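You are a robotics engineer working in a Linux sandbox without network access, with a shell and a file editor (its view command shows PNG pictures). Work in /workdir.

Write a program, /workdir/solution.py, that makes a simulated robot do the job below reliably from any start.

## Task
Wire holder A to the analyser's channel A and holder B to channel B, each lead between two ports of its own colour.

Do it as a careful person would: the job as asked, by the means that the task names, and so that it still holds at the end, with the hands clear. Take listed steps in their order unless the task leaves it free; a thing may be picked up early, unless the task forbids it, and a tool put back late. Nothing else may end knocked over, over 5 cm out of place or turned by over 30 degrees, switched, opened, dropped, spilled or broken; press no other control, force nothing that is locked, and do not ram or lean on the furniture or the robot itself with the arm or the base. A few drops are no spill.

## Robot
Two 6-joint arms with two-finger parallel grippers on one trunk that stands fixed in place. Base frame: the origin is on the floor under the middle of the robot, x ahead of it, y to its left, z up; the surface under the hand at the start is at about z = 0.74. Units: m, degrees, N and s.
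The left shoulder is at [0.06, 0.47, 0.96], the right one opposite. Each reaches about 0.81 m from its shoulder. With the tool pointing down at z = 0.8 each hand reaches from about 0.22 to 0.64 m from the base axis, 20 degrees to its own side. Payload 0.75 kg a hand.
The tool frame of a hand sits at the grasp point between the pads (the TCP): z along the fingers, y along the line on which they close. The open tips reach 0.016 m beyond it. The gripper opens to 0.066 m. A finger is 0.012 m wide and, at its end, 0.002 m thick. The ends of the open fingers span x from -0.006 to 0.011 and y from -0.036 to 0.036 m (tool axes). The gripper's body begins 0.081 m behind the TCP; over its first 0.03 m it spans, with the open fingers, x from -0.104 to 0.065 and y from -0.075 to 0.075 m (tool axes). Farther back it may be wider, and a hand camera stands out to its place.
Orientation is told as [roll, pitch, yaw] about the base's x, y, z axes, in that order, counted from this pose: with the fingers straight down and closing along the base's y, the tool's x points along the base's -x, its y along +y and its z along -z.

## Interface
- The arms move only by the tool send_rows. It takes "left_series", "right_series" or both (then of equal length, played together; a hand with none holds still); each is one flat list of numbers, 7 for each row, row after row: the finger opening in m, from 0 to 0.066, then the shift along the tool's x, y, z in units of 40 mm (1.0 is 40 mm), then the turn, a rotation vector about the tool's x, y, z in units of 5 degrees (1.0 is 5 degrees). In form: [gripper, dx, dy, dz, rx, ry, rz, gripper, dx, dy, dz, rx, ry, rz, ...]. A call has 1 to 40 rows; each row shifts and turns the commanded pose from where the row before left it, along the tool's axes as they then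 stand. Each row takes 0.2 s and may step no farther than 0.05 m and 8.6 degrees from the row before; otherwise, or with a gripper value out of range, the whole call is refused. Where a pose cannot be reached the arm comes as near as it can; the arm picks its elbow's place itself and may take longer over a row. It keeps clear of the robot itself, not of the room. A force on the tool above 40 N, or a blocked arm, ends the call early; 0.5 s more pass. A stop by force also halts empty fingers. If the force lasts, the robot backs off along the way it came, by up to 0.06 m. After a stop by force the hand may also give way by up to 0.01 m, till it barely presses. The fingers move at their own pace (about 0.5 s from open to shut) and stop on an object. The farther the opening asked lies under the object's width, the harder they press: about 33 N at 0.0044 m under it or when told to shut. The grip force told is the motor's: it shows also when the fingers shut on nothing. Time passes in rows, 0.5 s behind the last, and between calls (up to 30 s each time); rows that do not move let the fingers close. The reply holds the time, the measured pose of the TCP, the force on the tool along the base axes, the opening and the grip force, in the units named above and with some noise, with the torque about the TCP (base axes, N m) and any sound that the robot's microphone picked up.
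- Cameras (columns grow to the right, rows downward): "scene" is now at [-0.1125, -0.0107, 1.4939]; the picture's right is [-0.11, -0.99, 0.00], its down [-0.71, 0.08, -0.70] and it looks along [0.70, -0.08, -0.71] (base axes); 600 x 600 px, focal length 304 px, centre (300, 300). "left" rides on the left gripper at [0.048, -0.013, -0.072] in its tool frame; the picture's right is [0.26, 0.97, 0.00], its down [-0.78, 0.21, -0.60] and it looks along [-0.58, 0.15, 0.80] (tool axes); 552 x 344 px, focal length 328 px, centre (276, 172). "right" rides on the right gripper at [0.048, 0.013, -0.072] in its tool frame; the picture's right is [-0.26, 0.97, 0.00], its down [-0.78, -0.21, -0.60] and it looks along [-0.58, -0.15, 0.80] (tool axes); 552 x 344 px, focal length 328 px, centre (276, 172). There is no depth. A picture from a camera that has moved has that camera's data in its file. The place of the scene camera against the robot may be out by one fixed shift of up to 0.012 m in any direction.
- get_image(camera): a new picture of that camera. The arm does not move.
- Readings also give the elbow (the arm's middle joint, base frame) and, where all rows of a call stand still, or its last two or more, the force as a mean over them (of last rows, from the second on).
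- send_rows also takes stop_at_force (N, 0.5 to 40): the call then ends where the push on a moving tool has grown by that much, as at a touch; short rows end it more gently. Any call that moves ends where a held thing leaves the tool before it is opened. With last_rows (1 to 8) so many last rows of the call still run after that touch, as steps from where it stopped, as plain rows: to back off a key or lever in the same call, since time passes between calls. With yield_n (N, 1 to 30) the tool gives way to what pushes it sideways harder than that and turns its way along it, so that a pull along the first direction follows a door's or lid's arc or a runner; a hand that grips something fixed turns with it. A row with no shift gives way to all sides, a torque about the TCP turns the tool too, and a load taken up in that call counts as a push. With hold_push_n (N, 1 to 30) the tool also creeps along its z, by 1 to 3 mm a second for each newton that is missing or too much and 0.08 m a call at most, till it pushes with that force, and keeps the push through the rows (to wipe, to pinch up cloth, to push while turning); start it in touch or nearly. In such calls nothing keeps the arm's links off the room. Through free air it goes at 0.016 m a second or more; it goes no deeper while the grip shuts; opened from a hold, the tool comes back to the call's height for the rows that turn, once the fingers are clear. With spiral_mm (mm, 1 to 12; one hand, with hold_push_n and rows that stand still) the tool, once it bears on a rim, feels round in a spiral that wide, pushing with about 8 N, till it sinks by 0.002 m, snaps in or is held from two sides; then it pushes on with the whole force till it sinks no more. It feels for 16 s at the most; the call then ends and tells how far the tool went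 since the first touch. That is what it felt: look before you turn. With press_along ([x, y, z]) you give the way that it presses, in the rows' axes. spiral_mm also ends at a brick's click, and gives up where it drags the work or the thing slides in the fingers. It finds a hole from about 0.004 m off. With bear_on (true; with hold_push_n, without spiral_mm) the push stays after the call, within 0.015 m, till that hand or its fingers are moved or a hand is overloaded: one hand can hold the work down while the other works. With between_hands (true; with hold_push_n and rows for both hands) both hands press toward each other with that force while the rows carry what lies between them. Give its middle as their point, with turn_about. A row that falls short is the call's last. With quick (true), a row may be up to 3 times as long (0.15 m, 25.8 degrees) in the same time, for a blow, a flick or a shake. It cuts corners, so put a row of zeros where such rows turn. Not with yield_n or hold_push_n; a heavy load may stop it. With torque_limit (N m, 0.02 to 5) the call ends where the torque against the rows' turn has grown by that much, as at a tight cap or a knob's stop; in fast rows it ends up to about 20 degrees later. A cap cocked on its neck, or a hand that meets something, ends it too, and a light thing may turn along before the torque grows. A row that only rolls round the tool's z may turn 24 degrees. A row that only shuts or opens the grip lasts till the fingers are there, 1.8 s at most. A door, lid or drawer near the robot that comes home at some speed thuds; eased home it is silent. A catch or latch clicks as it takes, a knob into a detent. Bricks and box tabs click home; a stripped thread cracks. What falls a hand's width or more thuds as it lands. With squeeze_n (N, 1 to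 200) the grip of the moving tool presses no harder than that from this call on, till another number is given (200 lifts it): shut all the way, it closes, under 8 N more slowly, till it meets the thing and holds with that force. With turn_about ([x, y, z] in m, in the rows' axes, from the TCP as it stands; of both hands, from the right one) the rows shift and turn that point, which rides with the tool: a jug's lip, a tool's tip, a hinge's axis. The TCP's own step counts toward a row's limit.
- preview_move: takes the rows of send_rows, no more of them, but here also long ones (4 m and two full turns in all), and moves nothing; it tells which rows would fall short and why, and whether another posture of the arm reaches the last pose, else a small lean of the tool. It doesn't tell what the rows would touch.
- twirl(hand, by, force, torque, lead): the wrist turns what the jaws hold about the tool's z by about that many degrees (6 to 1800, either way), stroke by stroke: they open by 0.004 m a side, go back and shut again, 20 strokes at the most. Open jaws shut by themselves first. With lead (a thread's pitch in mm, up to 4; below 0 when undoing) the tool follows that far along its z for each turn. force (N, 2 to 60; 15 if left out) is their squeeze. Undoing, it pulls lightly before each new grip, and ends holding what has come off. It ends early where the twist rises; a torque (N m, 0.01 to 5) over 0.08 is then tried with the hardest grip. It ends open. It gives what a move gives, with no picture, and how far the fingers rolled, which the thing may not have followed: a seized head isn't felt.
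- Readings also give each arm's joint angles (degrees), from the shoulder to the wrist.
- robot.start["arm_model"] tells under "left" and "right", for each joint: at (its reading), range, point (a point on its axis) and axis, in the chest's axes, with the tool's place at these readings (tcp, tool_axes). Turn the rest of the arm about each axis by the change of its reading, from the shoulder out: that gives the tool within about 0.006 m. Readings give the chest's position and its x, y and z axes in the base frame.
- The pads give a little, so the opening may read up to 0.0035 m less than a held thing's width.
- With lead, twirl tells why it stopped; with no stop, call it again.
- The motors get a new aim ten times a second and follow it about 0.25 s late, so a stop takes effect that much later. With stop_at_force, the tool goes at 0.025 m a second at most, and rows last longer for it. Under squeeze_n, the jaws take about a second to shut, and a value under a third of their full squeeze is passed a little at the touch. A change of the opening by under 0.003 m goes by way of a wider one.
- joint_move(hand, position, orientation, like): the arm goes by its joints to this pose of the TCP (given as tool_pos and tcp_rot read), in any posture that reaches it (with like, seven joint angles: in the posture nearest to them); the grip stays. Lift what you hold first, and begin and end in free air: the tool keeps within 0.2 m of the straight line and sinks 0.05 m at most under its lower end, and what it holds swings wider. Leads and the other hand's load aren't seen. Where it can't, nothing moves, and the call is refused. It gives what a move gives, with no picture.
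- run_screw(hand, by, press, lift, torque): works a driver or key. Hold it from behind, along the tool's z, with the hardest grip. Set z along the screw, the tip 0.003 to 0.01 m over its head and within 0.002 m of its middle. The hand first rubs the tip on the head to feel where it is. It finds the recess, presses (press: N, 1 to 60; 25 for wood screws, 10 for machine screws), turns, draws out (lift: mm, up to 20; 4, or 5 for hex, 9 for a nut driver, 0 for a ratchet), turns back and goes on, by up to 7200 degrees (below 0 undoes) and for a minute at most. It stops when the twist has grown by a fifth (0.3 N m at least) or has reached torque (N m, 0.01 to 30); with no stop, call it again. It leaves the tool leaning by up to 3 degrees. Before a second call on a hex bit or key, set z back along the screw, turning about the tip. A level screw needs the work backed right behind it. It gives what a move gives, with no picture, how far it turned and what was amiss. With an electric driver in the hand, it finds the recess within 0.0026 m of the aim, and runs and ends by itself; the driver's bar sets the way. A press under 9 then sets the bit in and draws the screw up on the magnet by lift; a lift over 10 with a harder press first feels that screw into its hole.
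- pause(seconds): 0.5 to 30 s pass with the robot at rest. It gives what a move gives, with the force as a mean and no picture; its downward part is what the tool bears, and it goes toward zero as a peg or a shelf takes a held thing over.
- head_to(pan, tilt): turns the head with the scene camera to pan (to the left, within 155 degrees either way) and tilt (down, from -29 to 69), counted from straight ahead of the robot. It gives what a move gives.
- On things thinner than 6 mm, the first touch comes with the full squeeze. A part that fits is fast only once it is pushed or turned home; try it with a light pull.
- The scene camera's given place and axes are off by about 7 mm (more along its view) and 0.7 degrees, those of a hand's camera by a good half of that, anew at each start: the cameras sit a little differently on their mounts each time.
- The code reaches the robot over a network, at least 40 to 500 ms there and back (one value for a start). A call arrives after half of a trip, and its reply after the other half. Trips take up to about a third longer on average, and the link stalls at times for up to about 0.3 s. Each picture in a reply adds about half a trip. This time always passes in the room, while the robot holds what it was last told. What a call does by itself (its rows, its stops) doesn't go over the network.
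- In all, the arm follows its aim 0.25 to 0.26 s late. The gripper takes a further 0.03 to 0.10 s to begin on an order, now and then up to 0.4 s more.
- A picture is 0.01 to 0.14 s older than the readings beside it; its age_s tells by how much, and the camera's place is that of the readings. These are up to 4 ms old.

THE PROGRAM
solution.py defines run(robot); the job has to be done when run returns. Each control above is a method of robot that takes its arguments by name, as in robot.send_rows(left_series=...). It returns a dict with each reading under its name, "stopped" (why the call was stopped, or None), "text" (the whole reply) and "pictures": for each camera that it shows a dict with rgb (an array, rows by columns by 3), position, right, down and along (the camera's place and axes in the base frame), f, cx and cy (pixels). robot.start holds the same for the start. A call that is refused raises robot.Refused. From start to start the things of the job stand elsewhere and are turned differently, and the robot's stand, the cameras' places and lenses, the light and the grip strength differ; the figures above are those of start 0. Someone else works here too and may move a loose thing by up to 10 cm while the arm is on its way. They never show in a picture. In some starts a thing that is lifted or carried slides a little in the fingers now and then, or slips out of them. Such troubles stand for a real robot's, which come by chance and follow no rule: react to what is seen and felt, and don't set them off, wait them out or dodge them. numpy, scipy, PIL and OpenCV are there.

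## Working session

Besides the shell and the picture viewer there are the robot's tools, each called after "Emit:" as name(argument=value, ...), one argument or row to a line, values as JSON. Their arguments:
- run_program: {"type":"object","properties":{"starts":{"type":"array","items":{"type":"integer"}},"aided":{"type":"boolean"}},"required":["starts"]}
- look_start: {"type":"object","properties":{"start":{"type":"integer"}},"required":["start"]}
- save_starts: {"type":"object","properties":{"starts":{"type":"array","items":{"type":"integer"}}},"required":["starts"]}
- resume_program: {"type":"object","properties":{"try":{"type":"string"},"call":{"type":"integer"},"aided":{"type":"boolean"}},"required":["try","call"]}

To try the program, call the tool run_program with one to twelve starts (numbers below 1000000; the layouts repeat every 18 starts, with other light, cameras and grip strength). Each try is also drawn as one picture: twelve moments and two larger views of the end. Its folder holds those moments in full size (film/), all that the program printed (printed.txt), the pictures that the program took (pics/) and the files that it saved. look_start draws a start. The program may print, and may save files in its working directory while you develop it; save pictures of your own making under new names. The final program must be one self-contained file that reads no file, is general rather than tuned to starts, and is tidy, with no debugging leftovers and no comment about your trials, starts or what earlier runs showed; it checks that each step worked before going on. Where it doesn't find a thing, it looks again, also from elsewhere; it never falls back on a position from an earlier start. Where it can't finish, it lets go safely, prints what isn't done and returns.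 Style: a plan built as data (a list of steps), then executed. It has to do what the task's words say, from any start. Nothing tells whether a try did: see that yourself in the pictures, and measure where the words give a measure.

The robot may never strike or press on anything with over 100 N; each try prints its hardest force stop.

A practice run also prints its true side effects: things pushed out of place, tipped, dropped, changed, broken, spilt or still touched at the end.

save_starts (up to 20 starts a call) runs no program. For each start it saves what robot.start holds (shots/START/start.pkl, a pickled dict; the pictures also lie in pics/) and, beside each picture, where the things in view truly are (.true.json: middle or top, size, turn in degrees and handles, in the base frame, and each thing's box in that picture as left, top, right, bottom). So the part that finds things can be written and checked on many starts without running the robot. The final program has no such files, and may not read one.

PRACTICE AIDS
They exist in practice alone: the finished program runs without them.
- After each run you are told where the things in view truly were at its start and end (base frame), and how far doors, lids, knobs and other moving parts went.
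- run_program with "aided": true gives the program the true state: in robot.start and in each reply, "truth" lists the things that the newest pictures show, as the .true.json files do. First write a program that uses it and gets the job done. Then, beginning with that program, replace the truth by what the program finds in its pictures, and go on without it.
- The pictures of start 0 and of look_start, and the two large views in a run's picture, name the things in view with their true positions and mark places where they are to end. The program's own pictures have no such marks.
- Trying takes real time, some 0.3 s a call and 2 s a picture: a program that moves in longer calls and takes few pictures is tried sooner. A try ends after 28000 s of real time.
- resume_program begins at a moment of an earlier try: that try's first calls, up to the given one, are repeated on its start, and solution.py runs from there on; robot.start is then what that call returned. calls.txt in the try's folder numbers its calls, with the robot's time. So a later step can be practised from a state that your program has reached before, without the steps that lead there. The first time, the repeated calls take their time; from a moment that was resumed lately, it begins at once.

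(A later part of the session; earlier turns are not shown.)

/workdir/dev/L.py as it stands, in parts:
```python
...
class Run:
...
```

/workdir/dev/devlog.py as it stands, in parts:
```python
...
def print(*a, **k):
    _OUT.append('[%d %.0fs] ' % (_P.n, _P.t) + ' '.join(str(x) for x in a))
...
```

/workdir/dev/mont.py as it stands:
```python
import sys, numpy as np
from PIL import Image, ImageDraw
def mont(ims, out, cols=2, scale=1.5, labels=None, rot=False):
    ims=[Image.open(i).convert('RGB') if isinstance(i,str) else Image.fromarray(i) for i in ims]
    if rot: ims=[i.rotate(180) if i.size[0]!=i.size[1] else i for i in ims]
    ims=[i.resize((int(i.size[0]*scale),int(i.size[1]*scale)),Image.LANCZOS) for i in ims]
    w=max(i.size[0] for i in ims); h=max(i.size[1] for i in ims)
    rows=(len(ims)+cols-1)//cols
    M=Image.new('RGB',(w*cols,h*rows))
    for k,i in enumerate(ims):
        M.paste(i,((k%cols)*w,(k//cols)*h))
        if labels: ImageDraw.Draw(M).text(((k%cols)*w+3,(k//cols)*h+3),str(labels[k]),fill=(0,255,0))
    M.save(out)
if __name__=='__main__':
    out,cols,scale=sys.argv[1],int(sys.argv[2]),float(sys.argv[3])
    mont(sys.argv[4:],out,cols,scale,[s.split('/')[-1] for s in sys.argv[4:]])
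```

```bash
cd /workdir/dev; cat p/50_room.py p/60_plan.py
```

```text
# ---------------------------------------------------------------- keeping clear

def block(*spans, spacing=0.025):
    """A grid of points over a block."""
    return np.array(list(itertools.product(*(np.linspace(a, b, int(abs(b - a) / spacing) + 2) for a, b in spans))))


FINGER = np.array([[x, y * (0.002 + 0.42 * up), 0.016 - up] for up in np.arange(0, 0.072, 0.006)
                   for x in (-0.0022 - 0.22 * up, 0.003, 0.008 + 0.22 * up) for y in (0, 1)])
HAND_BODY = np.vstack([block((-0.026, 0.022), (-0.03, 0.03), (-0.053, -0.066)),
                       block((-0.027, 0.022), (-0.075, 0.075), (-0.081, -0.104)),
                       block((-0.104, -0.07), (-0.024, 0.024), (-0.09, -0.13)),
                       block((0.04, 0.064), (-0.024, 0.024), (-0.066, -0.09)),
                       block((-0.035, 0.035), (-0.035, 0.035), (-0.13, -0.23), spacing=0.08)])


def hand_points(opening):
    """Points, in the tool frame, on the fingers, their slides and rail, the cameras and the wrist."""
    finger = FINGER + [0, opening / 2, 0]
    return np.vstack([finger, finger * [1, -1, 1], HAND_BODY])


class Room:
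    """The panels, which of their ports hold a plug, and all that a hand has to keep clear of."""

    def __init__(self, panels):
        self.panels = panels
        self.plugged = set()

    def place(self, port):
        return self.panels[port.panel].port(port.colour)

    def axis(self, port):
        return heading(self.panels[port.panel].yaw)

    def plug_in(self, port):
        """A plug that is fully home in a port."""
        return Plug(port.colour, self.place(port) - HALF_BODY * self.axis(port), self.panels[port.panel].yaw, 1.2)

    def under_loops(self, point, side):
        """From 0 at its rim to 1, how far a point lies in the place where the leads of side 0 or 1 hang when wired."""
        one, other = self.panels[2 * side:2 * side + 2]
        local = (point - (one.middle + other.middle) / 2) @ rot_z((one.yaw + other.yaw) / 2)
        return max(1 - np.linalg.norm(local[:2] / LOOP_REACH, 4), 0.0)

    def overhung(self, point, own=None):
        """Whether a lead, other than the one in a port, may already hang over a point."""
        return any(self.under_loops(point, port.panel // 2) for port in self.plugged if port != own)

    def bench(self):
        """The corners of the part of the bench on which the leads lie."""
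        face = np.mean([panel.middle[0] for panel in self.panels])
        return (np.array([face - BENCH_DEPTH, self.panels[-1].middle[1] - 0.28]),
                np.array([face + 0.12, self.panels[0].middle[1] + 0.33]))

    def boxes(self):
        """Holders, analyser, seated plugs, the deck, the clutter and the side wall, as (origin, axes, low, high)."""
        holder_a, channel_a, channel_b, holder_b = self.panels
        width = distance(channel_a.middle, channel_b.middle) / 2 + 0.064
        cases = [(holder_a.middle, holder_a.yaw, 0.066, 0.1, 0.045),
                 ((channel_a.middle + channel_b.middle) / 2, channel_a.yaw, width, 0.16, 0.075),
                 (holder_b.middle, holder_b.yaw, 0.066, 0.1, 0.045)]
        boxes = [(origin, rot_z(yaw), (0.0, -half, TABLE_Z - PORT_Z), (depth, half, top))
                 for origin, yaw, half, depth, top in cases]
        boxes += [(self.place(port), rot_z(self.panels[port.panel].yaw), (-0.038, -0.006, -0.007), (0, 0.006, 0.006))
                  for port in self.plugged]
        low, high = self.bench()
        return boxes + [(np.zeros(3), np.eye(3), (-0.3, -0.6, TABLE_Z), (0.175, 0.6, 0.84)),
                        (np.zeros(3), np.eye(3), (low[0], high[1] + 0.01, TABLE_Z), (high[0], high[1] + 0.2, 0.88)),
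                        (np.zeros(3), np.eye(3), (0.1, low[1] - 0.1, TABLE_Z), (0.9, low[1] - 0.025, 1.3))]

    def distance(self, points):
        """How far each point is from the nearest box; below zero inside one."""
        origins, axes, lows, highs = (np.array(part)[:, None] for part in zip(*self.boxes()))
        local = (points - origins) @ axes[:, 0]
        outside = np.maximum(lows - local, local - highs)
        return (np.linalg.norm(np.maximum(outside, 0), axis=-1) + np.minimum(outside.max(axis=-1), 0)).min(axis=0)

    def clearance(self, pose, opening, held=()):
        """The gap between a hand, with the points of what it holds, and the boxes."""
        points = pose[0] + np.vstack([hand_points(opening), *held]) @ pose[1].T
        return min(self.distance(points).min(), points[2 * len(FINGER):, 2].min() - TABLE_Z)

    def mask(self, view):
        """The pixels in which a box hides the bench."""
        mask = np.zeros(view.rgb.shape[:2], np.uint8)
        for origin, axes, low, high in self.boxes():
            points = origin + block(*zip(low, high), spacing=0.04) @ axes.T
            points = points[view.local(points)[:, 2] > 0.02]
            if len(points):
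                cv2.fillConvexPoly(mask, cv2.convexHull(np.round(view.pixel(points)).astype(np.int32)), 1)
        return cv2.dilate(mask, np.ones((5, 5))) > 0


def seating_gap(view, room, port):
    """How far a plug stands out of its port, by where its body ends as seen from above; infinite if it is out."""
    likeness, axis, middle = plug_likeness(view, port.colour), room.axis(port), room.plug_in(port).middle
    ways = np.array([axis, unit(np.cross(axis, view.place - middle))])
    parts = [patch(along, (-across, across)) for along, across in
             ((range(-12, -1, 2), 4.2), (range(-12, -1, 2), 7.8), (range(-21, -15), 5.0))]

    def merit(gap, aside):
        body, beside, behind = (sample(likeness, view.pixel(middle + (part + [-gap, aside]) @ ways)).mean()
                                for part in parts)
        return body - (beside + behind) / 2

    best, gap = max((merit(gap, aside), gap) for gap, aside in patch(range(-2, 18), np.arange(-4, 4.1, 0.5)))
    return gap if best > PLUG_CONTRAST[port.colour] else np.inf


# ---------------------------------------------------------------- choosing grips

HOVER = 0.026


@dataclass
class Grip:
    """A way to take a lying thing: the hand's lean, where along it the fingers' heels go, their opening."""
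    arm: Arm
    tilt: float
    roll: float
    ahead: float
    opening: float
    cost: float = 0.0

    def pose(self, plug, above=0.0, radius=PLUG_RADIUS):
        """With the fingers just down on the bench, or drawn back from there by above."""
        axes = tool_axes(plug.yaw, self.tilt, self.roll)
        down = rot_z(plug.yaw) @ rot_x(self.roll) @ -UP
        depth = (radius - 0.0004 - (radius + 0.002) * abs(np.sin(self.roll))) / np.cos(self.roll)
        centre = np.r_[plug.at(self.ahead)[:2], TABLE_Z + radius]
        return centre + down * (depth - above) - axes @ FINGER_HEEL, axes


def strain(arm, pose):
    """From 0 for an easy posture upward; infinite where the arm cannot work."""
    q = arm.solve(*pose)
    if q is None:
        return np.inf
    lift, elbow, wrist = np.degrees(q[[1, 2, 4]])
    if lift > 66 or elbow < 21 or wrist < 16:
        return np.inf
    near_limit = ramp(lift, 63, 66) + ramp(elbow, 28, 21) + ramp(wrist, 20, 16)
    return ramp(elbow, 55, 26) + ramp(wrist, 30, 18) + 5 * near_limit


def winding(arm, pose, goal):
    """The cost of carrying a plug so that the hand has to turn the long way round, which winds up its cable."""
    start, end = arm.solve(*pose), arm.solve(*goal)
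    return np.inf if start is None or end is None else 4 * ramp(abs(swing(start, end)), 3.3, 4.2)


def best_seat(room, arm, hold, port):
    """The cost of the best way to push a held plug into a port, and the hand's roll about the plug."""
    best = (np.inf, 0.0)
    for roll in np.radians([0, 10, -10, 20, -20, 30, -30, 40, -40]):
        cost = (roll / 0.5) ** 2
        if cost < best[0]:
            poses = [hold.pose_at(room, port, depth, roll) for depth in (PIN_LENGTH[port.colour], -0.03)]
            cost += max(strain(arm, pose) for pose in poses)
        if cost < best[0]:
            gap = room.clearance(poses[0], 0.02)
            best = min(best, (cost + 4 * ramp(gap, 0.005, 0.0) if gap > 0 else np.inf, roll))
    return best


def crowding(bench, plug, ahead, opening, radius=PLUG_RADIUS):
    """How much of the bench under and between the fingers is taken up by something else."""
    along = np.arange(ahead - 0.003, ahead + 0.0115, 0.002)[:, None]
    across = np.linspace(radius + 0.0025, opening / 2 + 0.004, 4)
    return max(np.mean(np.max([bench.score(c, plug.at(along, side * across)) for c in COLOURS], axis=0))
               for side in (-1, 1))


def covering(bench, plug):
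    """How much of a plug lies under a lead of another colour."""
    points = plug.at(np.arange(-0.014, 0.013, 0.002)[:, None], np.array([-0.003, 0.0, 0.003]))
    others = [bench.score(colour, points) for colour in ("red", "yellow") if colour != plug.colour]
    return np.mean(np.max(others, axis=0) if plug.colour == "black" else 1 - bench.score(plug.colour, points))


def best_grip(room, bench, arms, plug, port=None, radius=PLUG_RADIUS):
    """The best grip on a lying plug, with which the same arm can also seat it if a port is given; or None."""
    spans = sorted((8 * crowding(bench, plug, ahead, opening, radius) + 40 * abs(ahead + 0.004) + extra, ahead, opening)
                   for ahead in (-0.004, -0.007, -0.01, -0.001)
                   for extra, opening in ((0.0, 2 * radius + 0.011), (0.3, 2 * radius + 0.006)))
    choices = {next(span for span in spans if span[1] <= most) for most in (-0.001, -0.004, -0.007, -0.01)}
    options = sorted((cost + ((tilt - 18) / 20) ** 2 + (roll / 20) ** 2, tilt, roll, ahead, opening)
                     for tilt in (18, 11, 26, 34, 5, -4, -14) for roll in (0, 8, -8, 15, -15, 21, -21, 27, -27, 33, -33)
                     for cost, ahead, opening in choices if tilt > 10 or ahead == -0.01)
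    best = None
    for arm in arms:
        seats = {}
        for cost, tilt, roll, ahead, opening in options:
            if best and cost >= best.cost:
                break
            grip = Grip(arm, np.radians(tilt), np.radians(roll), ahead, opening, cost)
            pose = grip.pose(plug, radius=radius)
            grip.cost += max(strain(arm, pose), strain(arm, grip.pose(plug, HOVER, radius)))
            if port and grip.cost < np.inf:
                hold = Hold.of(plug, pose)
                if (tilt, ahead) not in seats:
                    seats[tilt, ahead] = best_seat(room, arm, hold, port)
                seat_cost, seat_roll = seats[tilt, ahead]
                grip.cost += seat_cost + winding(arm, pose, hold.pose_at(room, port, 0.0, seat_roll))
            if grip.cost < (best.cost if best else np.inf) and room.clearance(pose, opening) > 0.005:
                best = grip
    return best


def clutter(bench, plug):
    """How much of the bench around a place for a plug is taken up or unseen."""
    shares = []
    for back, front, aside in ((0.04, 0.036, 0.024), (0.024, 0.03, 0.012)):
        points = plug.at(np.arange(-back, front, 0.003)[:, None], np.arange(-aside, aside + 0.001, 0.003))
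        shares.append(np.mean(np.max([bench.score(c, points) for c in COLOURS] + [~bench.seen(points)], axis=0)))
    return sum(shares)


def open_spots(room):
    """A grid of places on the bench that are well clear of the panels, of hanging leads and of its edge."""
    low, high = room.bench()
    spots = block((max(low[0] + 0.045, 0.25), low[0] + BENCH_DEPTH - 0.07), (low[1] + 0.08, high[1] - 0.08),
                  (PLUG_Z, PLUG_Z), spacing=0.018)[::2]
    return [spot for spot in spots if not any(room.under_loops(spot + [0.012, 0, 0], side) for side in (0, 1))]


def resting_place(room, bench, arms, arm, hold, origin, port, anchor):
    """Where to take a held plug from a pose, its cable coming from an anchor, to grip it anew; or None."""
    options = []
    for spot, yaw in itertools.product(open_spots(room), np.radians([0, 30, -30, 60, -60, 90, -90])):
        cost = 4 * distance(spot, origin[0]) + (3 * distance(spot, room.place(port)) if port else 0)
        cost += 0.3 * abs(wrap(yaw - tool_angles(origin[1])[0])) * (anchor is None)
        if anchor is not None:
            cost += 40 * max(distance(spot, anchor) - 0.27, 0) + 10 * max(0.13 - distance(spot, anchor), 0)
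            cost -= heading(yaw) @ unit(spot - anchor)
        options.append((cost, len(options), Plug(hold.colour, spot, yaw)))
    options = sorted((cost + 12 * clutter(bench, plug), i, plug) for cost, i, plug in sorted(options)[:700])
    for _, _, plug in options[:250]:
        pose = hold.pose_for(plug.middle, plug.yaw)
        if strain(arm, pose) + winding(arm, origin, pose) < 0.7 and room.clearance(pose, 0.024) > 0.01:
            grip = best_grip(room, bench, arms, plug, port)
            if grip and grip.cost < 2.5:
                return plug
    return None


# ---------------------------------------------------------------- the plan

@dataclass
class Take:
    """Look closely at a lying plug and pick it up, in a grip that suits a port if one is given."""
    plug: Plug
    grip: Grip
    port: Port = None


@dataclass
class Seat:
    """Push the held plug into a port until it snaps home."""
    port: Port


@dataclass
class DrawOut:
    """Grip a plug that stands out of its port by a gap, and draw it out to be seated anew."""
    port: Port
    gap: float


@dataclass
class LayDown:
    """Put the held plug, whose cable comes from an anchor, in an open place where it can be taken for a port."""
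    port: Port
    anchor: np.ndarray
    place: Plug = None


@dataclass
class Drag:
    """Draw a plug that cannot be gripped into the open, by a piece of its cable."""
    piece: Plug
    grip: Grip
    goal: np.ndarray


class Planner:
    """Makes the list of steps for the lead that is best wired next."""

    def __init__(self, room, bench, arms, failures):
        self.room, self.bench, self.arms, self.failures = room, bench, arms, failures
        self.leads = []
        self.stuck = set()  # leads with a plug that cannot be gripped where it lies

    def plan(self):
        options, plugs = [], []
        for colour in COLOURS:
            leads, singles = find_leads(self.bench, self.room, colour)
            self.leads += leads
            plugs += singles + [end for lead in leads for end in lead.ends if isinstance(end, Plug)]
            options += [option for lead in leads for option in self.for_lead(lead, leads)]
            options += [option for plug in singles for option in self.for_single(plug, leads)]
        options = [(cost + self.harm(steps, plugs), steps) for cost, steps in options if steps]
        for _, steps in sorted(options, key=lambda option: option[0]):
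            if not isinstance(steps[-1], LayDown) or self.find_place(*steps):
                return steps
        return []

    def find_place(self, take, lay_down):
        pose = take.grip.pose(take.plug)
        lay_down.place = resting_place(self.room, self.bench, self.arms, take.grip.arm, Hold.of(take.plug, pose), pose,
                                       lay_down.port, lay_down.anchor)
        return lay_down.place

    def free_ports(self, colour, y, other_y=None):
        """The empty pair of ports, left one first, for a lead that lies at y while its twin lies at other_y."""
        pairs = [pair for pair in ((Port(i, colour), Port(i + 1, colour)) for i in (0, 2))
                 if self.room.plugged.isdisjoint(pair)]
        if other_y is None:
            other_y = (self.room.panels[1].middle[1] + self.room.panels[2].middle[1]) / 2
        return pairs[0 if y > other_y else -1] if pairs else None

    def for_lead(self, lead, leads):
        doubt = 3 * max(0.9 - lead.score, 0)
        if isinstance(lead.ends[0], Port):
            for cost, steps in self.for_plug(lead.ends[1], lead.ends[0].partner(), lead):
                yield cost + doubt - 3, steps
            return
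        twins = [other.cable[:, 1].mean() for other in leads if other is not lead and isinstance(other.ends[0], Plug)]
        ports = self.free_ports(lead.ends[0].colour, lead.cable[:, 1].mean(), *twins)
        jobs = list(zip(sorted(lead.ends, key=lambda end: -end.middle[1]), ports))
        for (first, first_port), (second, second_port) in (jobs, jobs[::-1]):
            for cost, steps in self.for_plug(first, first_port, lead):
                if isinstance(steps[-1], Seat):
                    later_cost, later = self.follow_up(first_port, second, second_port)
                    yield cost + doubt + later_cost, steps + later
                else:
                    yield cost + doubt + 2, steps

    def follow_up(self, first_port, plug, port):
        """The cost of going on with a lead's second plug, and the steps for it if it will stay where it is."""
        anchor = self.room.plug_in(first_port).at(-0.06)
        pulled = distance(anchor, plug.middle) - CABLE_LENGTH
        overhung = self.room.overhung(plug.middle + max(pulled, 0) * unit(anchor - plug.middle))
        self.room.plugged.add(first_port)
        grip = best_grip(self.room, self.bench, self.arms, plug, port)
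        self.room.plugged.remove(first_port)
        cost = min(grip.cost if grip else np.inf, 4) + self.trouble(plug)
        if pulled > 0:
            return 0.4 * cost + 0.5 + 5 * pulled + 4 * overhung, []
        if overhung or cost >= 4:
            return 0.8 * cost + 4 * overhung, []
        return 0.8 * cost, [Take(plug, grip, port), Seat(port)]

    def for_single(self, plug, leads):
        """A plug whose cable cannot be followed is used only where it can belong to just one lead."""
        ports = [port for port in ALL_PORTS if port.colour == plug.colour and port not in self.room.plugged]
        waiting = [port for port in ports if port.partner() in self.room.plugged
                   and not any(lead.ends[0] == port.partner() for lead in leads)]
        whole = sum(isinstance(lead.ends[0], Plug) for lead in leads)
        empty = sum(port.partner() in ports for port in ports) // 2
        if len(waiting) == 1 and whole == empty:
            port, doubt = waiting[0], 0
        elif not waiting and whole < empty:
            twins = [lead.cable[:, 1].mean() for lead in leads if isinstance(lead.ends[0], Plug)]
            pair = self.free_ports(plug.colour, plug.at(-CABLE_LENGTH / 2)[1], *twins)
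            port, doubt = pair[int(plug.yaw < 0)], 5
        else:
            return
        for cost, steps in self.for_plug(plug, port, None):
            yield cost + doubt, steps

    def for_plug(self, plug, port, lead):
        """The ways to get on with one plug, each as its cost and its steps."""
        options = []
        grip = best_grip(self.room, self.bench, self.arms, plug, port)
        if grip:
            options.append((grip.cost + self.trouble(plug), [Take(plug, grip, port), Seat(port)]))
        in_the_way = max(self.room.under_loops(plug.middle, side) for side in (0, 1))
        if not grip or grip.cost > 2 or in_the_way:
            grip = best_grip(self.room, self.bench, self.arms, plug)
            anchor = lead and lead.cable[0 if plug is lead.ends[1] else -1]
            if grip:
                options.append((grip.cost + self.trouble(plug) + 2 + in_the_way,
                                [Take(plug, grip), LayDown(port, anchor)]))
        if lead and not options:
            self.stuck.add(lead)
        if lead and all(cost > 4 for cost, _ in options):
            options += self.drags(plug, lead)
        return options

    def trouble(self, plug):
        return 12 * covering(self.bench, plug) + 2.5 * self.failed_near(plug.middle)

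    def failed_near(self, point):
        return sum(distance(point, spot) < 0.012 for spot in self.failures)

    def drags(self, plug, lead):
        cable = evenly(lead.cable if plug is lead.ends[0] else lead.cable[::-1], 0.01)
        for i in range(2, min(len(cable) - 6, 19), 2):
            tangent = cable[i - 1] - cable[i + 1]
            piece = Plug(plug.colour, cable[i], np.arctan2(tangent[1], tangent[0]))
            grip = best_grip(self.room, self.bench, self.arms, piece, radius=CABLE_RADIUS)
            goal = grip and self.drag_goal(plug, piece, grip, cable, i)
            if goal is not None:
                cost = 4.5 + grip.cost + 0.05 * i + 4 * covering(self.bench, piece) + 2.5 * self.failed_near(cable[i])
                yield cost, [Drag(piece, grip, goal)]

    def drag_goal(self, plug, piece, grip, cable, index):
        """Where to take a piece of cable so that the plug behind it comes to lie in the open."""
        trailing, rest = length(cable[:index + 1]) + 0.024, length(cable[index:])
        options = []
        for spot in open_spots(self.room):
            pull = distance(spot, plug.middle) - trailing
            if 0.04 < pull < 0.16:
                way = unit(plug.middle - spot)
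                end = Plug(plug.colour, spot + way * trailing, np.arctan2(way[1], way[0]))
                cost = (15 * clutter(self.bench, end) + 5 * pull + 40 * max(distance(spot, cable[-1]) - rest + 0.03, 0)
                        + 40 * max(0.08 - self.room.distance(end.middle[None])[0], 0))
                options.append((cost, len(options), spot))
        for _, _, spot in sorted(options):
            pose = grip.pose(Plug(plug.colour, spot, piece.yaw), radius=CABLE_RADIUS)
            if strain(grip.arm, pose) < np.inf and self.room.clearance(pose, grip.opening) > 0.01:
                return spot
        return None

    def harm(self, steps, plugs):
        """The cost of hanging a cable over other plugs or over their way out, or of moving a plug without need."""
        seats = [step for step in steps if isinstance(step, Seat)]
        if not seats:
            return 1.0
        own = next((lead.ends for lead in self.leads if steps[0].plug in lead.ends), [steps[0].plug])
        side = seats[0].port.panel // 2
        return (sum(10.0 for plug in plugs if plug not in own and self.room.under_loops(plug.middle, side))
                + sum(6.0 for lead in self.stuck
                      if lead.ends is not own and any(self.room.under_loops(point, side) for point in lead.cable[::5])))
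```

```bash
cd /workdir/dev; cat p/45_hold.py; cat summ.py v_calls.py ed.py; python3 v_calls.py 015_start16 700 725
```

```text
# ---------------------------------------------------------------- seeing the plug in the hand

@dataclass
class Hold:
    """Where a held plug is in the tool frame: the middle of its body and the way its pin points."""
    colour: str
    middle: np.ndarray
    pointing: np.ndarray

    @classmethod
    def of(cls, plug, pose):
        """Shut fingers bring a plug into their middle plane."""
        flat = np.array([1.0, 0.0, 1.0])
        return cls(plug.colour, flat * ((plug.middle - pose[0]) @ pose[1]), unit(flat * (heading(plug.yaw) @ pose[1])))

    def tip(self):
        return self.middle + self.pointing * (HALF_BODY + PIN_LENGTH[self.colour])

    def pose_for(self, middle, yaw, roll=0.0):
        """The hand's pose that has the plug level at a place."""
        axes = tool_axes(yaw, np.arctan2(self.pointing[2], -self.pointing[0]), roll)
        return middle - axes @ self.middle, axes

    def pose_at(self, room, port, depth, roll):
        """The hand's pose that has the pin's tip on a port's axis, at a depth in its hole."""
        middle = room.place(port) + room.axis(port) * (depth - HALF_BODY - PIN_LENGTH[self.colour])
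        return self.pose_for(middle, room.panels[port.panel].yaw, roll)

    def moved(self, change):
        """Shifted along itself, across in the fingers' plane and sideways, then pitched and slewed."""
        side = np.array([0.0, 1.0, 0.0])
        across = unit(np.cross(self.pointing, side))
        return Hold(self.colour, self.middle + change[:3] @ [self.pointing, across, side],
                    unit(self.pointing + np.tan(change[3]) * across + np.tan(change[4]) * side))

    def outline(self, view):
        """Pixels on the plug's outline in a picture whose camera is in the tool frame, and their outward ways."""
        toward = view.place - self.middle
        toward -= (toward @ self.pointing) * self.pointing
        along, radius, angle, end = OUTLINE.T
        angle = np.where(end == 0, np.sign(angle) * np.arccos(radius / np.linalg.norm(toward)), angle)
        near, side = unit(toward), np.cross(self.pointing, unit(toward))
        radial = np.outer(np.cos(angle), near) + np.outer(np.sin(angle), side)
        points = self.middle + np.outer(along, self.pointing) + radius[:, None] * radial
        tangents = np.where(end[:, None] == 0, self.pointing, np.cross(self.pointing, radial))
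        pixels = view.pixel(points)
        normals = unit(view.pixel(points + 1e-4 * tangents) - pixels)[:, ::-1] * [1, -1]
        outward = np.sum((view.pixel(points + 1e-4 * radial) - pixels) * normals, axis=1)
        return pixels, normals * np.sign(outward)[:, None]


# Points on a plug's outline: how far along, how far from its axis, at what angle, and whether on an end.
OUTLINE = np.array([(along, 0.00575, side, 0) for along in np.linspace(-0.012, 0.012, 9) for side in (-1, 1)]
                   + [(along, 0.0054 + 0.11 * along, side, 0) for along in (-0.02, -0.0215, -0.023) for side in (-1, 1)]
                   + [(0.0139, 0.0055, angle, 1) for angle in np.linspace(-1.2, 1.2, 12)]
                   + [(-0.0139, 0.0055, side * angle, 1) for angle in (1.8, 2.0, 2.2) for side in (-1, 1)])
PLUG_CONTRAST = {"red": 0.6, "black": 0.2, "yellow": 0.65}  # the least by which a plug stands out in that picture


def plug_likeness(view, colour):
    """A picture that is the brighter the more a pixel looks like a plug of a colour."""
    r, g, b = np.moveaxis(cv2.GaussianBlur(view.rgb.astype(np.float32), (0, 0), 0.7) + 8, -1, 0)
    if colour == "black":
        return -0.6 * np.log(np.maximum(r, b))
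    return 2 * ((r - g) / (r + g) if colour == "red" else (g - b) / (g + b))


def fit_hold(view, hold):
    """Where a held plug is by its outline in a hand picture, and the share of the outline that shows."""
    likeness = plug_likeness(view, hold.colour)
    spread = np.array([0.004, 0.001, 0.0008, 0.025, 0.015])

    def steps(change, offsets, gap):
        pixels, normals = hold.moved(change).outline(view)
        places = pixels[:, None] + offsets[:, None] * normals[:, None]
        inside, outside = (sample(likeness, places + way * gap * normals[:, None]) for way in (-1, 1))
        return places, normals, inside - outside

    def merit(change):
        return np.clip(steps(change, np.zeros(1), 2.5)[2], -0.1, 0.3).mean() - 0.004 * np.linalg.norm(change / spread)

    change = max((np.array([a / 1000, b / 1000, y / 1000, pitch, 0.0]) for a, b, y, pitch in itertools.product(
        range(-10, 11), (-6, -3, 0, 3, 6), (-1, 0, 1), (-0.3, -0.15, 0, 0.15, 0.3))), key=merit)
    for reach in (5.0, 3.0, 2.0):
        offsets = np.arange(-reach, reach + 0.1, 0.25)
        places, normals, contrast = steps(change, offsets, 1.2)
        best = contrast.argmax(axis=1)
        edges = places[np.arange(len(best)), best]
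        weights = ramp(contrast.max(axis=1), 0.04, 0.2) * (np.abs(offsets[best]) < reach)

        def residuals(values):
            misses = np.sum((hold.moved(values).outline(view)[0] - edges) * normals, axis=1)
            return np.r_[weights * misses / 0.7, values / spread]

        result = least_squares(residuals, change, loss="cauchy", f_scale=1.5, x_scale=spread)
        change = result.x
    return hold.moved(change), np.mean((weights > 0.5) & (np.abs(result.fun[:len(weights)]) < 1.5))


from L import *
import re
for p in sys.argv[1:]:
    r=Run(p); txt=open(f'/workdir/runs/{p}/out.txt').read().split('\n')
    fits=np.array([[float(x) for x in m.groups()] for l in txt for m in [re.search(r'fit \w+ (\S+) along (\S+) across (\S+) side (\S+) pitch (\S+)',l)] if m])
    errs=np.array([[float(x) for x in m.group(1).split()] for l in txt for m in [re.search(r'pinched.*err \[(.*)\]',l)] if m])
    print('==',p,txt[-2][:60],'| share min %.2f'%fits[:,0].min(),'max along %.1f across %.1f pitch %.1f'%tuple(np.abs(fits[:,[1,2,4]]).max(0)),'| pinch err',np.abs(errs).max(0))
    print('  ',' '.join(l.split('gaps')[1] for l in txt if 'gaps' in l).replace(', ',','))
    for l in txt:
        if any(k in l for k in ('anew','False','Letting','Cannot','Drag(','DrawOut','Error')) and 'PLAN' not in l: print('  ',l[:130])
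    for n,(name,kw,d) in enumerate(r.log):
        if d.get('stopped') or 'pop' in d.get('text','').partition('heard')[2] or 'thud' in d.get('text','').partition('heard')[2]: print('   call',n,(d.get('stopped') or '')[:90],d['text'].partition('heard')[2][:40])
    seen={}
    for n in sorted(r.pics)[-8:]:
        for t in r.log[n][2].get('truth',[]):
            if 'plug' in t['name']:
                c=t['name'].split()[0]
                port=min((q for q in ALL_PORTS if q.colour==c),key=lambda q:distance(r.room.place(q),t['centre']))
                seen[port]=np.array(t['centre'])-r.room.place(port)
    if seen: print('   truth: %d seen, x %.1f..%.1f, off %.1f'%(len(seen),1000*min(v[0] for v in seen.values()),1000*max(v[0] for v in seen.values()),1000*max(np.abs(v[1:]).max() for v in seen.values())))
from L import *
r=Run(sys.argv[1]); lo,hi=int(sys.argv[2]),int(sys.argv[3])
for n in range(lo,hi+1):
    name,kw,d=r.log[n]
    if name!='send_rows': print(n,name); continue
    side='left' if 'left_series' in kw else 'right'; a=r.arms[side]; a.read(d); p,R=a.pose()
    heard=[l for l in d['text'].split('\n') if 'heard' in l]
    print(n,side[0],len(kw[side+'_series'])//7,(p*1000).round(1),np.degrees(tool_angles(R)).round(1),'w%.1f'%(a.width*1000),a.force.round(0),(d['stopped'] or '')[:30],*heard)
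def sub(path, old, new, count=1):
    path='/workdir/dev/'+path
    s=open(path).read(); assert old in s, (path, old[:50]); open(path,'w').write(s.replace(old,new,count))
def between(path, a, b, new):
    path='/workdir/dev/'+path
    s=open(path).read(); i=s.index(a); j=s.index(b,i) if b else len(s); open(path,'w').write(s[:i]+new+s[j:])
700 l 14 [519.   79.9 919. ] [-89.9  12.1   0.5] w65.9 [-13.  10.  -3.] 
701 get_image
702 joint_move
703 l 18 [466.9 -16.5 906.6] [-15.    0.  -24.1] w65.9 [-12.  11.  -1.] 
704 get_image
705 joint_move
706 l 7 [534.1 -45.3 819.6] [ -0.3  20.1 -39.9] w23.4 [-0. -0.  2.] 
707 l 4 [538.2 -52.  803. ] [ -0.2  20.  -39.9] w23.4 [-12.  11.   2.] 
708 l 1 [539.  -53.  801.9] [ -0.1  19.9 -40.2] w23.4 [-12.  10.   3.] 
709 l 3 [544.3 -60.4 795.3] [  0.1  19.9 -40.2] w22.8 [-13.  11.   3.] 
710 l 1 [545.3 -61.3 794.4] [ -0.7  20.7 -39.7] w23.2 [-13.  11.   4.] 
711 l 1 [545.1 -62.2 793.7] [ -0.6  20.6 -40.2] w23.0 [ 12. -11.  -4.] 
712 l 6 [545.1 -61.8 793.4] [ -0.4  20.4 -40.2] w11.0 [ 4. -2. -1.] 
713 get_image
714 l 1 [545.  -61.6 793.4] [ -0.4  20.4 -40.1] w11.0 [-7.  6. -1.] 
715 l 7 [513.9 -60.4 800.5] [  0.3  18.5 -39.7] w10.9 [ 12. -11.  -5.] 
716 joint_move
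717 l 21 [437.1 -15.1 834.4] [-74.5  22.2  -1.8] w10.9 [ 0.  4. -1.] stopped in row 18 (left hand):
718 l 1 [440.4 -16.3 840.4] [-73.1  22.5  -2.6] w10.9 [-0.  4. -5.] 
719 l 4 [437.  -20.3 845.1] [-72.2  22.7  -4.1] w20.0 [-4.  5. -3.] 
720 l 3 [432.9  -8.6 884.3] [-71.6  22.5  -5.2] w20.0 [  9. -11.  -1.] 
721 joint_move
722 l 9 [552.4 232.6 916.4] [-90.2   0.1 -11.7] w65.9 [-14.   6.  -2.] 
723 get_image
724 joint_move
725 l 6 [520.4  81.1 916. ] [-90.1  11.7   0. ] w65.9 [-12.  10.  -3.] 
```

```bash
cd /workdir/dev; cat L.py devlog.py; python3 - <<'E'
from L import *
r=Run('015_start16')
print(r.log[717][2]['text'])
print([ (p.name,p.middle.round(3)) for p in r.room.panels])
E
sed -n '/DrawOut/,$p' ../runs/015_start16/out.txt | cut -c1-220 | head -60
```

```text
import sys,pickle,glob,time,os
os.environ['OMP_NUM_THREADS']='1'
sys.path.insert(0,'/workdir/dev')
for f in sorted(glob.glob('/workdir/dev/p/*.py')): exec(compile(open(f).read(),f,'exec'))
from mont import mont
from PIL import Image
np.set_printoptions(precision=4,suppress=True,linewidth=200)
class Rb: pass
class Run:
        s.log,s.notes=pickle.load(open(f'/workdir/runs/{path}/log.pkl','rb')); s.path=path
        rb=Rb(); rb.start=s.log[0][2]; s.arms={k:Arm(rb,k,set()) for k in SIDES}
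        s.pics={n:kw for n,t,kw in s.notes if t=='pic'}
        s.cals=[(n,kw) for n,t,kw in s.notes if t=='cal']
        if s.cals: s.setcal(s.cals[0][1])
    def setcal(s,kw):
        s.panels=[Panel(nm,m,y) for nm,(m,y) in zip(PANELS,kw['panels'])]; s.room=Room(s.panels)
        for a,e in zip(s.arms.values(),kw['errors']): a.errors=e
    def view(s,n):
        c=[kw for m,kw in s.cals if m<=n]
        if s.cals: s.setcal(c[-1] if c else s.cals[0][1])
        k=s.pics[n]; P=s.log[n][2]['pictures'][k['side']]; a=s.arms[k['side']]; a.q=k['q']; a.width=k['width']
        return a,View(cv2.imdecode(k['rgb'],1)[...,::-1].copy(),*a.camera(),P['f'],np.array([P['cx'],P['cy']])-0.5)
    def truth(s,n): return [(t['name'],t['centre'],t.get('tilt')) for t in s.log[n][2].get('truth',[]) if 'plug' in t['name']]
def jac(arm,q):
    p0,R0=forward(arm.shoulder,q); J=np.zeros((6,6))
    for i in range(6):
        d=np.zeros(6); d[i]=1e-5; p,R=forward(arm.shoulder,q+d); J[:3,i]=(p-p0)/1e-5; J[3:,i]=R0@turn_between(R0,R)/1e-5
    return J
def play(p,R,series):
    for row in np.reshape(series,(-1,7)):
        p=p+R@row[1:4]*0.04; R=R@turn_by(np.radians(row[4:]*5))
    return p,R
def survey_run(s): return Run(('008' if s<9 else '009')+f'_start{s}')
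def all_truth(r):
    out=[]
    for _,_,d in r.log:
        for t in d.get('truth',[]):
            if 'plug' in t['name'] and not any(c==t['name'].split()[0] and distance(p,t['centre'])<0.003 for c,p in out): out.append((t['name'].split()[0],np.array(t['centre'])))
    return out


import pickle as _pickle, traceback as _tb, builtins as _b
NOTES = []
class _Proxy:
    def __init__(s, robot):
        s._r = robot; s.start = robot.start; s.Refused = robot.Refused; s.n = 0; s.t = 0
        s.log = [('start', None, {k: v for k, v in robot.start.items() if k != 'pictures'})]
    def __getattr__(s, name):
        f = getattr(s._r, name)
        def call(**kw):
            r = f(**kw); s.n += 1; s.t = r.get('time', s.t)
            d = {k: v for k, v in r.items() if k != 'pictures'}
            d['pictures'] = {c: {k: v for k, v in p.items() if k != 'rgb'} for c, p in r.get('pictures', {}).items()}
            s.log.append((name, kw, d))
            return r
        return call
_P = None; _OUT = []
def note(tag, **kw):
    NOTES.append((_P.n, tag, kw))
def print(*a, **k):
    _OUT.append('[%d %.0fs] ' % (_P.n, _P.t) + ' '.join(str(x) for x in a))
_picture = Arm.picture
def _pic(self):
    v = _picture(self)
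    note('pic', side=self.side, q=self.q.copy(), errors=self.errors.copy(), width=self.width, place=v.place, axes=v.axes, rgb=cv2.imencode('.png', v.rgb[..., ::-1])[1] if SAVE_RGB else None)
    return v
Arm.picture = _pic
SAVE_RGB = True

def _brief(step):
    n=type(step).__name__
    if n=='Take': g=step.grip; return f"Take({step.plug.colour} {np.round(step.plug.middle[:2],3)} yaw{np.degrees(step.plug.yaw):.0f} s{step.plug.score:.2f} {g.arm.side[0]} t{np.degrees(g.tilt):.0f} r{np.degrees(g.roll):.0f} a{g.ahead*1000:.0f} c{g.cost:.1f})"
    if n=='Drag': return f"Drag({step.piece.colour} {np.round(step.piece.middle[:2],3)} -> {np.round(step.goal[:2],3)} {step.grip.arm.side[0]})"
    if n=='LayDown': return f"LayDown({np.round(step.place.middle[:2],3)} yaw{np.degrees(step.place.yaw):.0f})"
    return f"{n}({step.port.panel}{step.port.colour})" if hasattr(step,'port') else n
def _wrap(cls, name, before=None, after=None):
    f = getattr(cls, name)
    def g(self, *a, **k):
        if before: before(self, *a, **k)
        r = f(self, *a, **k)
        if after: after(self, r, *a, **k)
        return r
    setattr(cls, name, g)
def _cal(self, r):
    note('cal', errors=[a.errors.copy() for a in self.arms], panels=[(p.middle, p.yaw) for p in self.panels])
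    print('cal', r, [sum(s[0] is a for s in self.sightings) for a in self.arms])
_wrap(Calibration, 'fit', after=_cal)
_wrap(Planner, 'plan', after=lambda self, r: (print('PLAN', *[_brief(s) for s in r]), note('plan', plugged=[(p.panel, p.colour) for p in self.room.plugged])))
for _n in ('take', 'seat', 'lay_down', 'drag', 'draw_out'):
    _wrap(Job, _n, before=lambda self, step: print(' ', _brief(step)))
_wrap(Job, 'survey', before=lambda self, *a: note('survey'))
_wrap(Job, 'pinch', after=lambda self, r, thing, grip, *a: print('   pinched', np.round(thing.middle, 4), 'w%.4f' % self.arm.width, 't%.0f r%.0f' % (np.degrees(grip.tilt), np.degrees(grip.roll)), 'err', np.round(1000 * (self.arm.pose()[0] - grip.pose(thing)[0]), 1)))
_wrap(Job, 'push', before=lambda self, port, roll, pushes, *a: note('push' if pushes is ENTERING else 'snap', port=(port.panel, port.colour), roll=roll, hold=(self.hold.middle, self.hold.pointing), side=self.arm.side),
      after=lambda self, r, port, roll, pushes, *a: (r and pushes is ENTERING) or print('   pushed', r, 'enter' if pushes is ENTERING else 'snap', 'depth %.1f' % (1000 * self.tip_offset(port)[0]), np.round(1000 * self.tip_offset(port)[1][1:], 1), 'roll %.0f' % np.degrees(roll), 'F', self.arm.force.round(0)))
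_fit = fit_hold
def fit_hold(view, hold):
    h, share = _fit(view, hold); d = h.middle - hold.middle
    print('   fit', hold.colour, '%.2f' % share, 'along %.1f across %.1f side %.1f pitch %.1f' % (1000 * d @ hold.pointing, 1000 * d @ np.cross(hold.pointing, [0, 1, 0]), 1000 * d[1], np.degrees(np.cross(hold.pointing, h.pointing)[1])))
    return h, share
_wrap(Job, 'seating_gaps', after=lambda self, r, i: print('   gaps', i, [round(1000 * g) if g < 1 else None for g in r.values()]))
_run = run
def run(robot):
    global _P
    np.set_printoptions(precision=4, suppress=True, linewidth=200)
    _P = _Proxy(robot)
    try:
        _run(_P)
    except Exception:
        _OUT.append(_tb.format_exc()); _b.print(_tb.format_exc()[-600:])
    finally:
        _pickle.dump((_P.log, NOTES), open('log.pkl', 'wb')); open('out.txt', 'w').write('\n'.join(_OUT) + '\n')
        _b.print(_OUT[-1][-200:] if _OUT else '')
time: 984.9
left_tool_pos: [0.4344, -0.0091, 0.8347]
left_tcp_rot: [-4.1, -22.1, -71.3]
left_ft_force: [0.5, 4.1, -1.4]
left_torque: [-0.13, -0.21, 0.0]
left_gripper_width: 0.0109
left_gripper_force: 21.3
left_joint angles: [47.9, 47.3, 0.0, 62.3, 15.7, 52.7, -31.8]
left_elbow: [0.2325, 0.2743, 1.1225]
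right_tool_pos: [0.256, -0.5048, 1.0618]
right_tcp_rot: [-2.7, 1.5, 2.9]
right_ft_force: [-0.9, 0.0, -1.5]
right_torque: [0.06, -0.09, -0.01]
right_gripper_width: 0.0659
right_gripper_force: 0.1
right_joint angles: [-7.1, -29.8, 0.0, 117.6, -2.9, 93.2, -10.2]
right_elbow: [-0.0385, -0.4587, 1.2496]
left joints allow a turn about the tool's z of: [140.0, -200.0]
chest position: [0.0003, -0.0001, 0.9601]
chest axes: [[1.0, 0.0, -0.0003], [0.0, 1.0, 0.0001], [0.0003, -0.0001, 1.0]]
head pan, tilt: [-14.4, 45.1]
stops so far: 1, the hardest at 55 N
stopped in row 18 (left hand): the force on the tool passed its limit at 55 N (the readings are from after the stop); the commanded pose is now the measured one
[('holder A', array([0.565, 0.137, 0.785])), ('channel A', array([ 0.565, -0.068,  0.785])), ('channel B', array([ 0.565, -0.238,  0.785])), ('holder B', array([ 0.564, -0.443,  0.785]))]
[619 851s]   DrawOut(3red)
[629 864s]    fit red 0.88 along -3.0 across 0.1 side 0.3 pitch -0.6
[631 868s]   Seat(3red)
[634 870s]    fit red 0.90 along -0.1 across 0.0 side -0.1 pitch -0.5
[649 886s]    pushed True snap depth 15.4 [-0.1 -0.1] roll -10 F [-18.  -1.   1.]
[655 896s]    gaps 3 [0, 1, 0]
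[661 904s]    gaps 2 [-1, 1, 7]
[661 904s]   DrawOut(2yellow)
[667 913s]    fit yellow 0.90 along -3.4 across -1.6 side -0.1 pitch -2.0
[669 916s]   Seat(2yellow)
[672 919s]    fit yellow 0.83 along 0.2 across -0.1 side -0.0 pitch -0.1
[687 934s]    pushed True snap depth 14.4 [ 0.5 -1.1] roll 0 F [-17.  -2.  -0.]
[693 944s]    gaps 3 [0, 1, 0]
[696 947s]    gaps 2 [-1, 1, -1]
[704 963s]    gaps 1 [2, 7, 1]
[704 963s]   DrawOut(1black)
[713 974s]    fit black 0.69 along -2.2 across 0.5 side 0.4 pitch -1.0
[715 978s]   Seat(1black)
[715 978s] Planning anew: the black port of channel A cannot be reached with this grip.
[715 978s]   LayDown([ 0.377 -0.022] yaw-90)
[717 985s] Letting go: the left arm was stopped on its way: stopped in row 18 (left hand): the force on the tool passed its limit at 55 N (the readings are from after the stop); the commanded pose is now the measured one
[723 992s]    gaps 0 [0, 1, 1]
[726 996s]    gaps 1 [2, None, 2]
[746 1023s] PLAN Take(black [ 0.467 -0.048] yaw-64 s0.98 r t18 r15 a-4 c0.8) Seat(1black)
[746 1023s]   Take(black [ 0.467 -0.048] yaw-64 s0.98 r t18 r15 a-4 c0.8)
[757 1040s]    pinched [ 0.4648 -0.0521  0.746 ] w0.0110 t18 r15 err [1.3 2.8 1.6]
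[758 1041s]   Seat(1black)
[761 1046s]    fit black 1.00 along -4.4 across 5.2 side -0.1 pitch -14.3
[761 1046s] Planning anew: the black port of channel A cannot be reached with this grip.
[761 1046s]   LayDown([ 0.428 -0.11 ] yaw-90)
[773 1068s]    gaps 1 [2, None, 1]
[793 1096s] PLAN Take(black [ 0.435 -0.105] yaw-98 s1.06 r t18 r8 a-4 c0.4) Seat(1black)
[793 1096s]   Take(black [ 0.435 -0.105] yaw-98 s1.06 r t18 r8 a-4 c0.4)
[805 1114s]    pinched [ 0.4318 -0.1041  0.746 ] w0.0109 t18 r8 err [-0.   0.9 -0.1]
[806 1116s]   Seat(1black)
[809 1122s]    fit black 0.40 along 11.4 across 0.7 side -0.3 pitch -15.9
[826 1141s]    pushed False snap depth 20.0 [-0.1  1.5] roll 20 F [1. 1. 0.]
[831 1147s]    fit black 0.26 along -5.0 across -1.0 side -0.7 pitch 0.7
[831 1147s] Planning anew: the black plug is not seen to sit in the fingers.
[831 1147s]   LayDown([ 0.411 -0.039] yaw-90)
[844 1171s]    gaps 1 [2, None, 1]
[864 1198s] PLAN Take(black [ 0.414 -0.031] yaw-102 s0.93 l t18 r0 a-4 c0.1) LayDown([ 0.377 -0.057] yaw-90)
[864 1198s]   Take(black [ 0.414 -0.031] yaw-102 s0.93 l t18 r0 a-4 c0.1)
[876 1219s] Planning anew: the fingers did not get hold of the black lead.
[899 1253s] PLAN Take(black [ 0.403 -0.035] yaw-94 s1.05 r t18 r21 a-4 c1.6) Seat(1black)
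[899 1253s]   Take(black [ 0.403 -0.035] yaw-94 s1.05 r t18 r21 a-4 c1.6)
[909 1269s]    pinched [ 0.4018 -0.0361  0.746 ] w0.0110 t18 r21 err [0.4 1.5 0.7]
[910 1270s]   Seat(1black)
[913 1276s]    fit black 0.74 along 0.5 across 0.7 side -0.2 pitch 13.1
[928 1294s]    pushed True snap depth 18.4 [ 1.  -0.5] roll 0 F [-26.  -8.   2.]
[934 1304s]    gaps 3 [0, 1, 0]
[937 1307s]    gaps 2 [-1, 0, -1]
[942 1318s]    gaps 1 [2, 1, 2]
[945 1321s]    gaps 0 [0, 1, 1]
[947 1327s] Both holders are wired.
```

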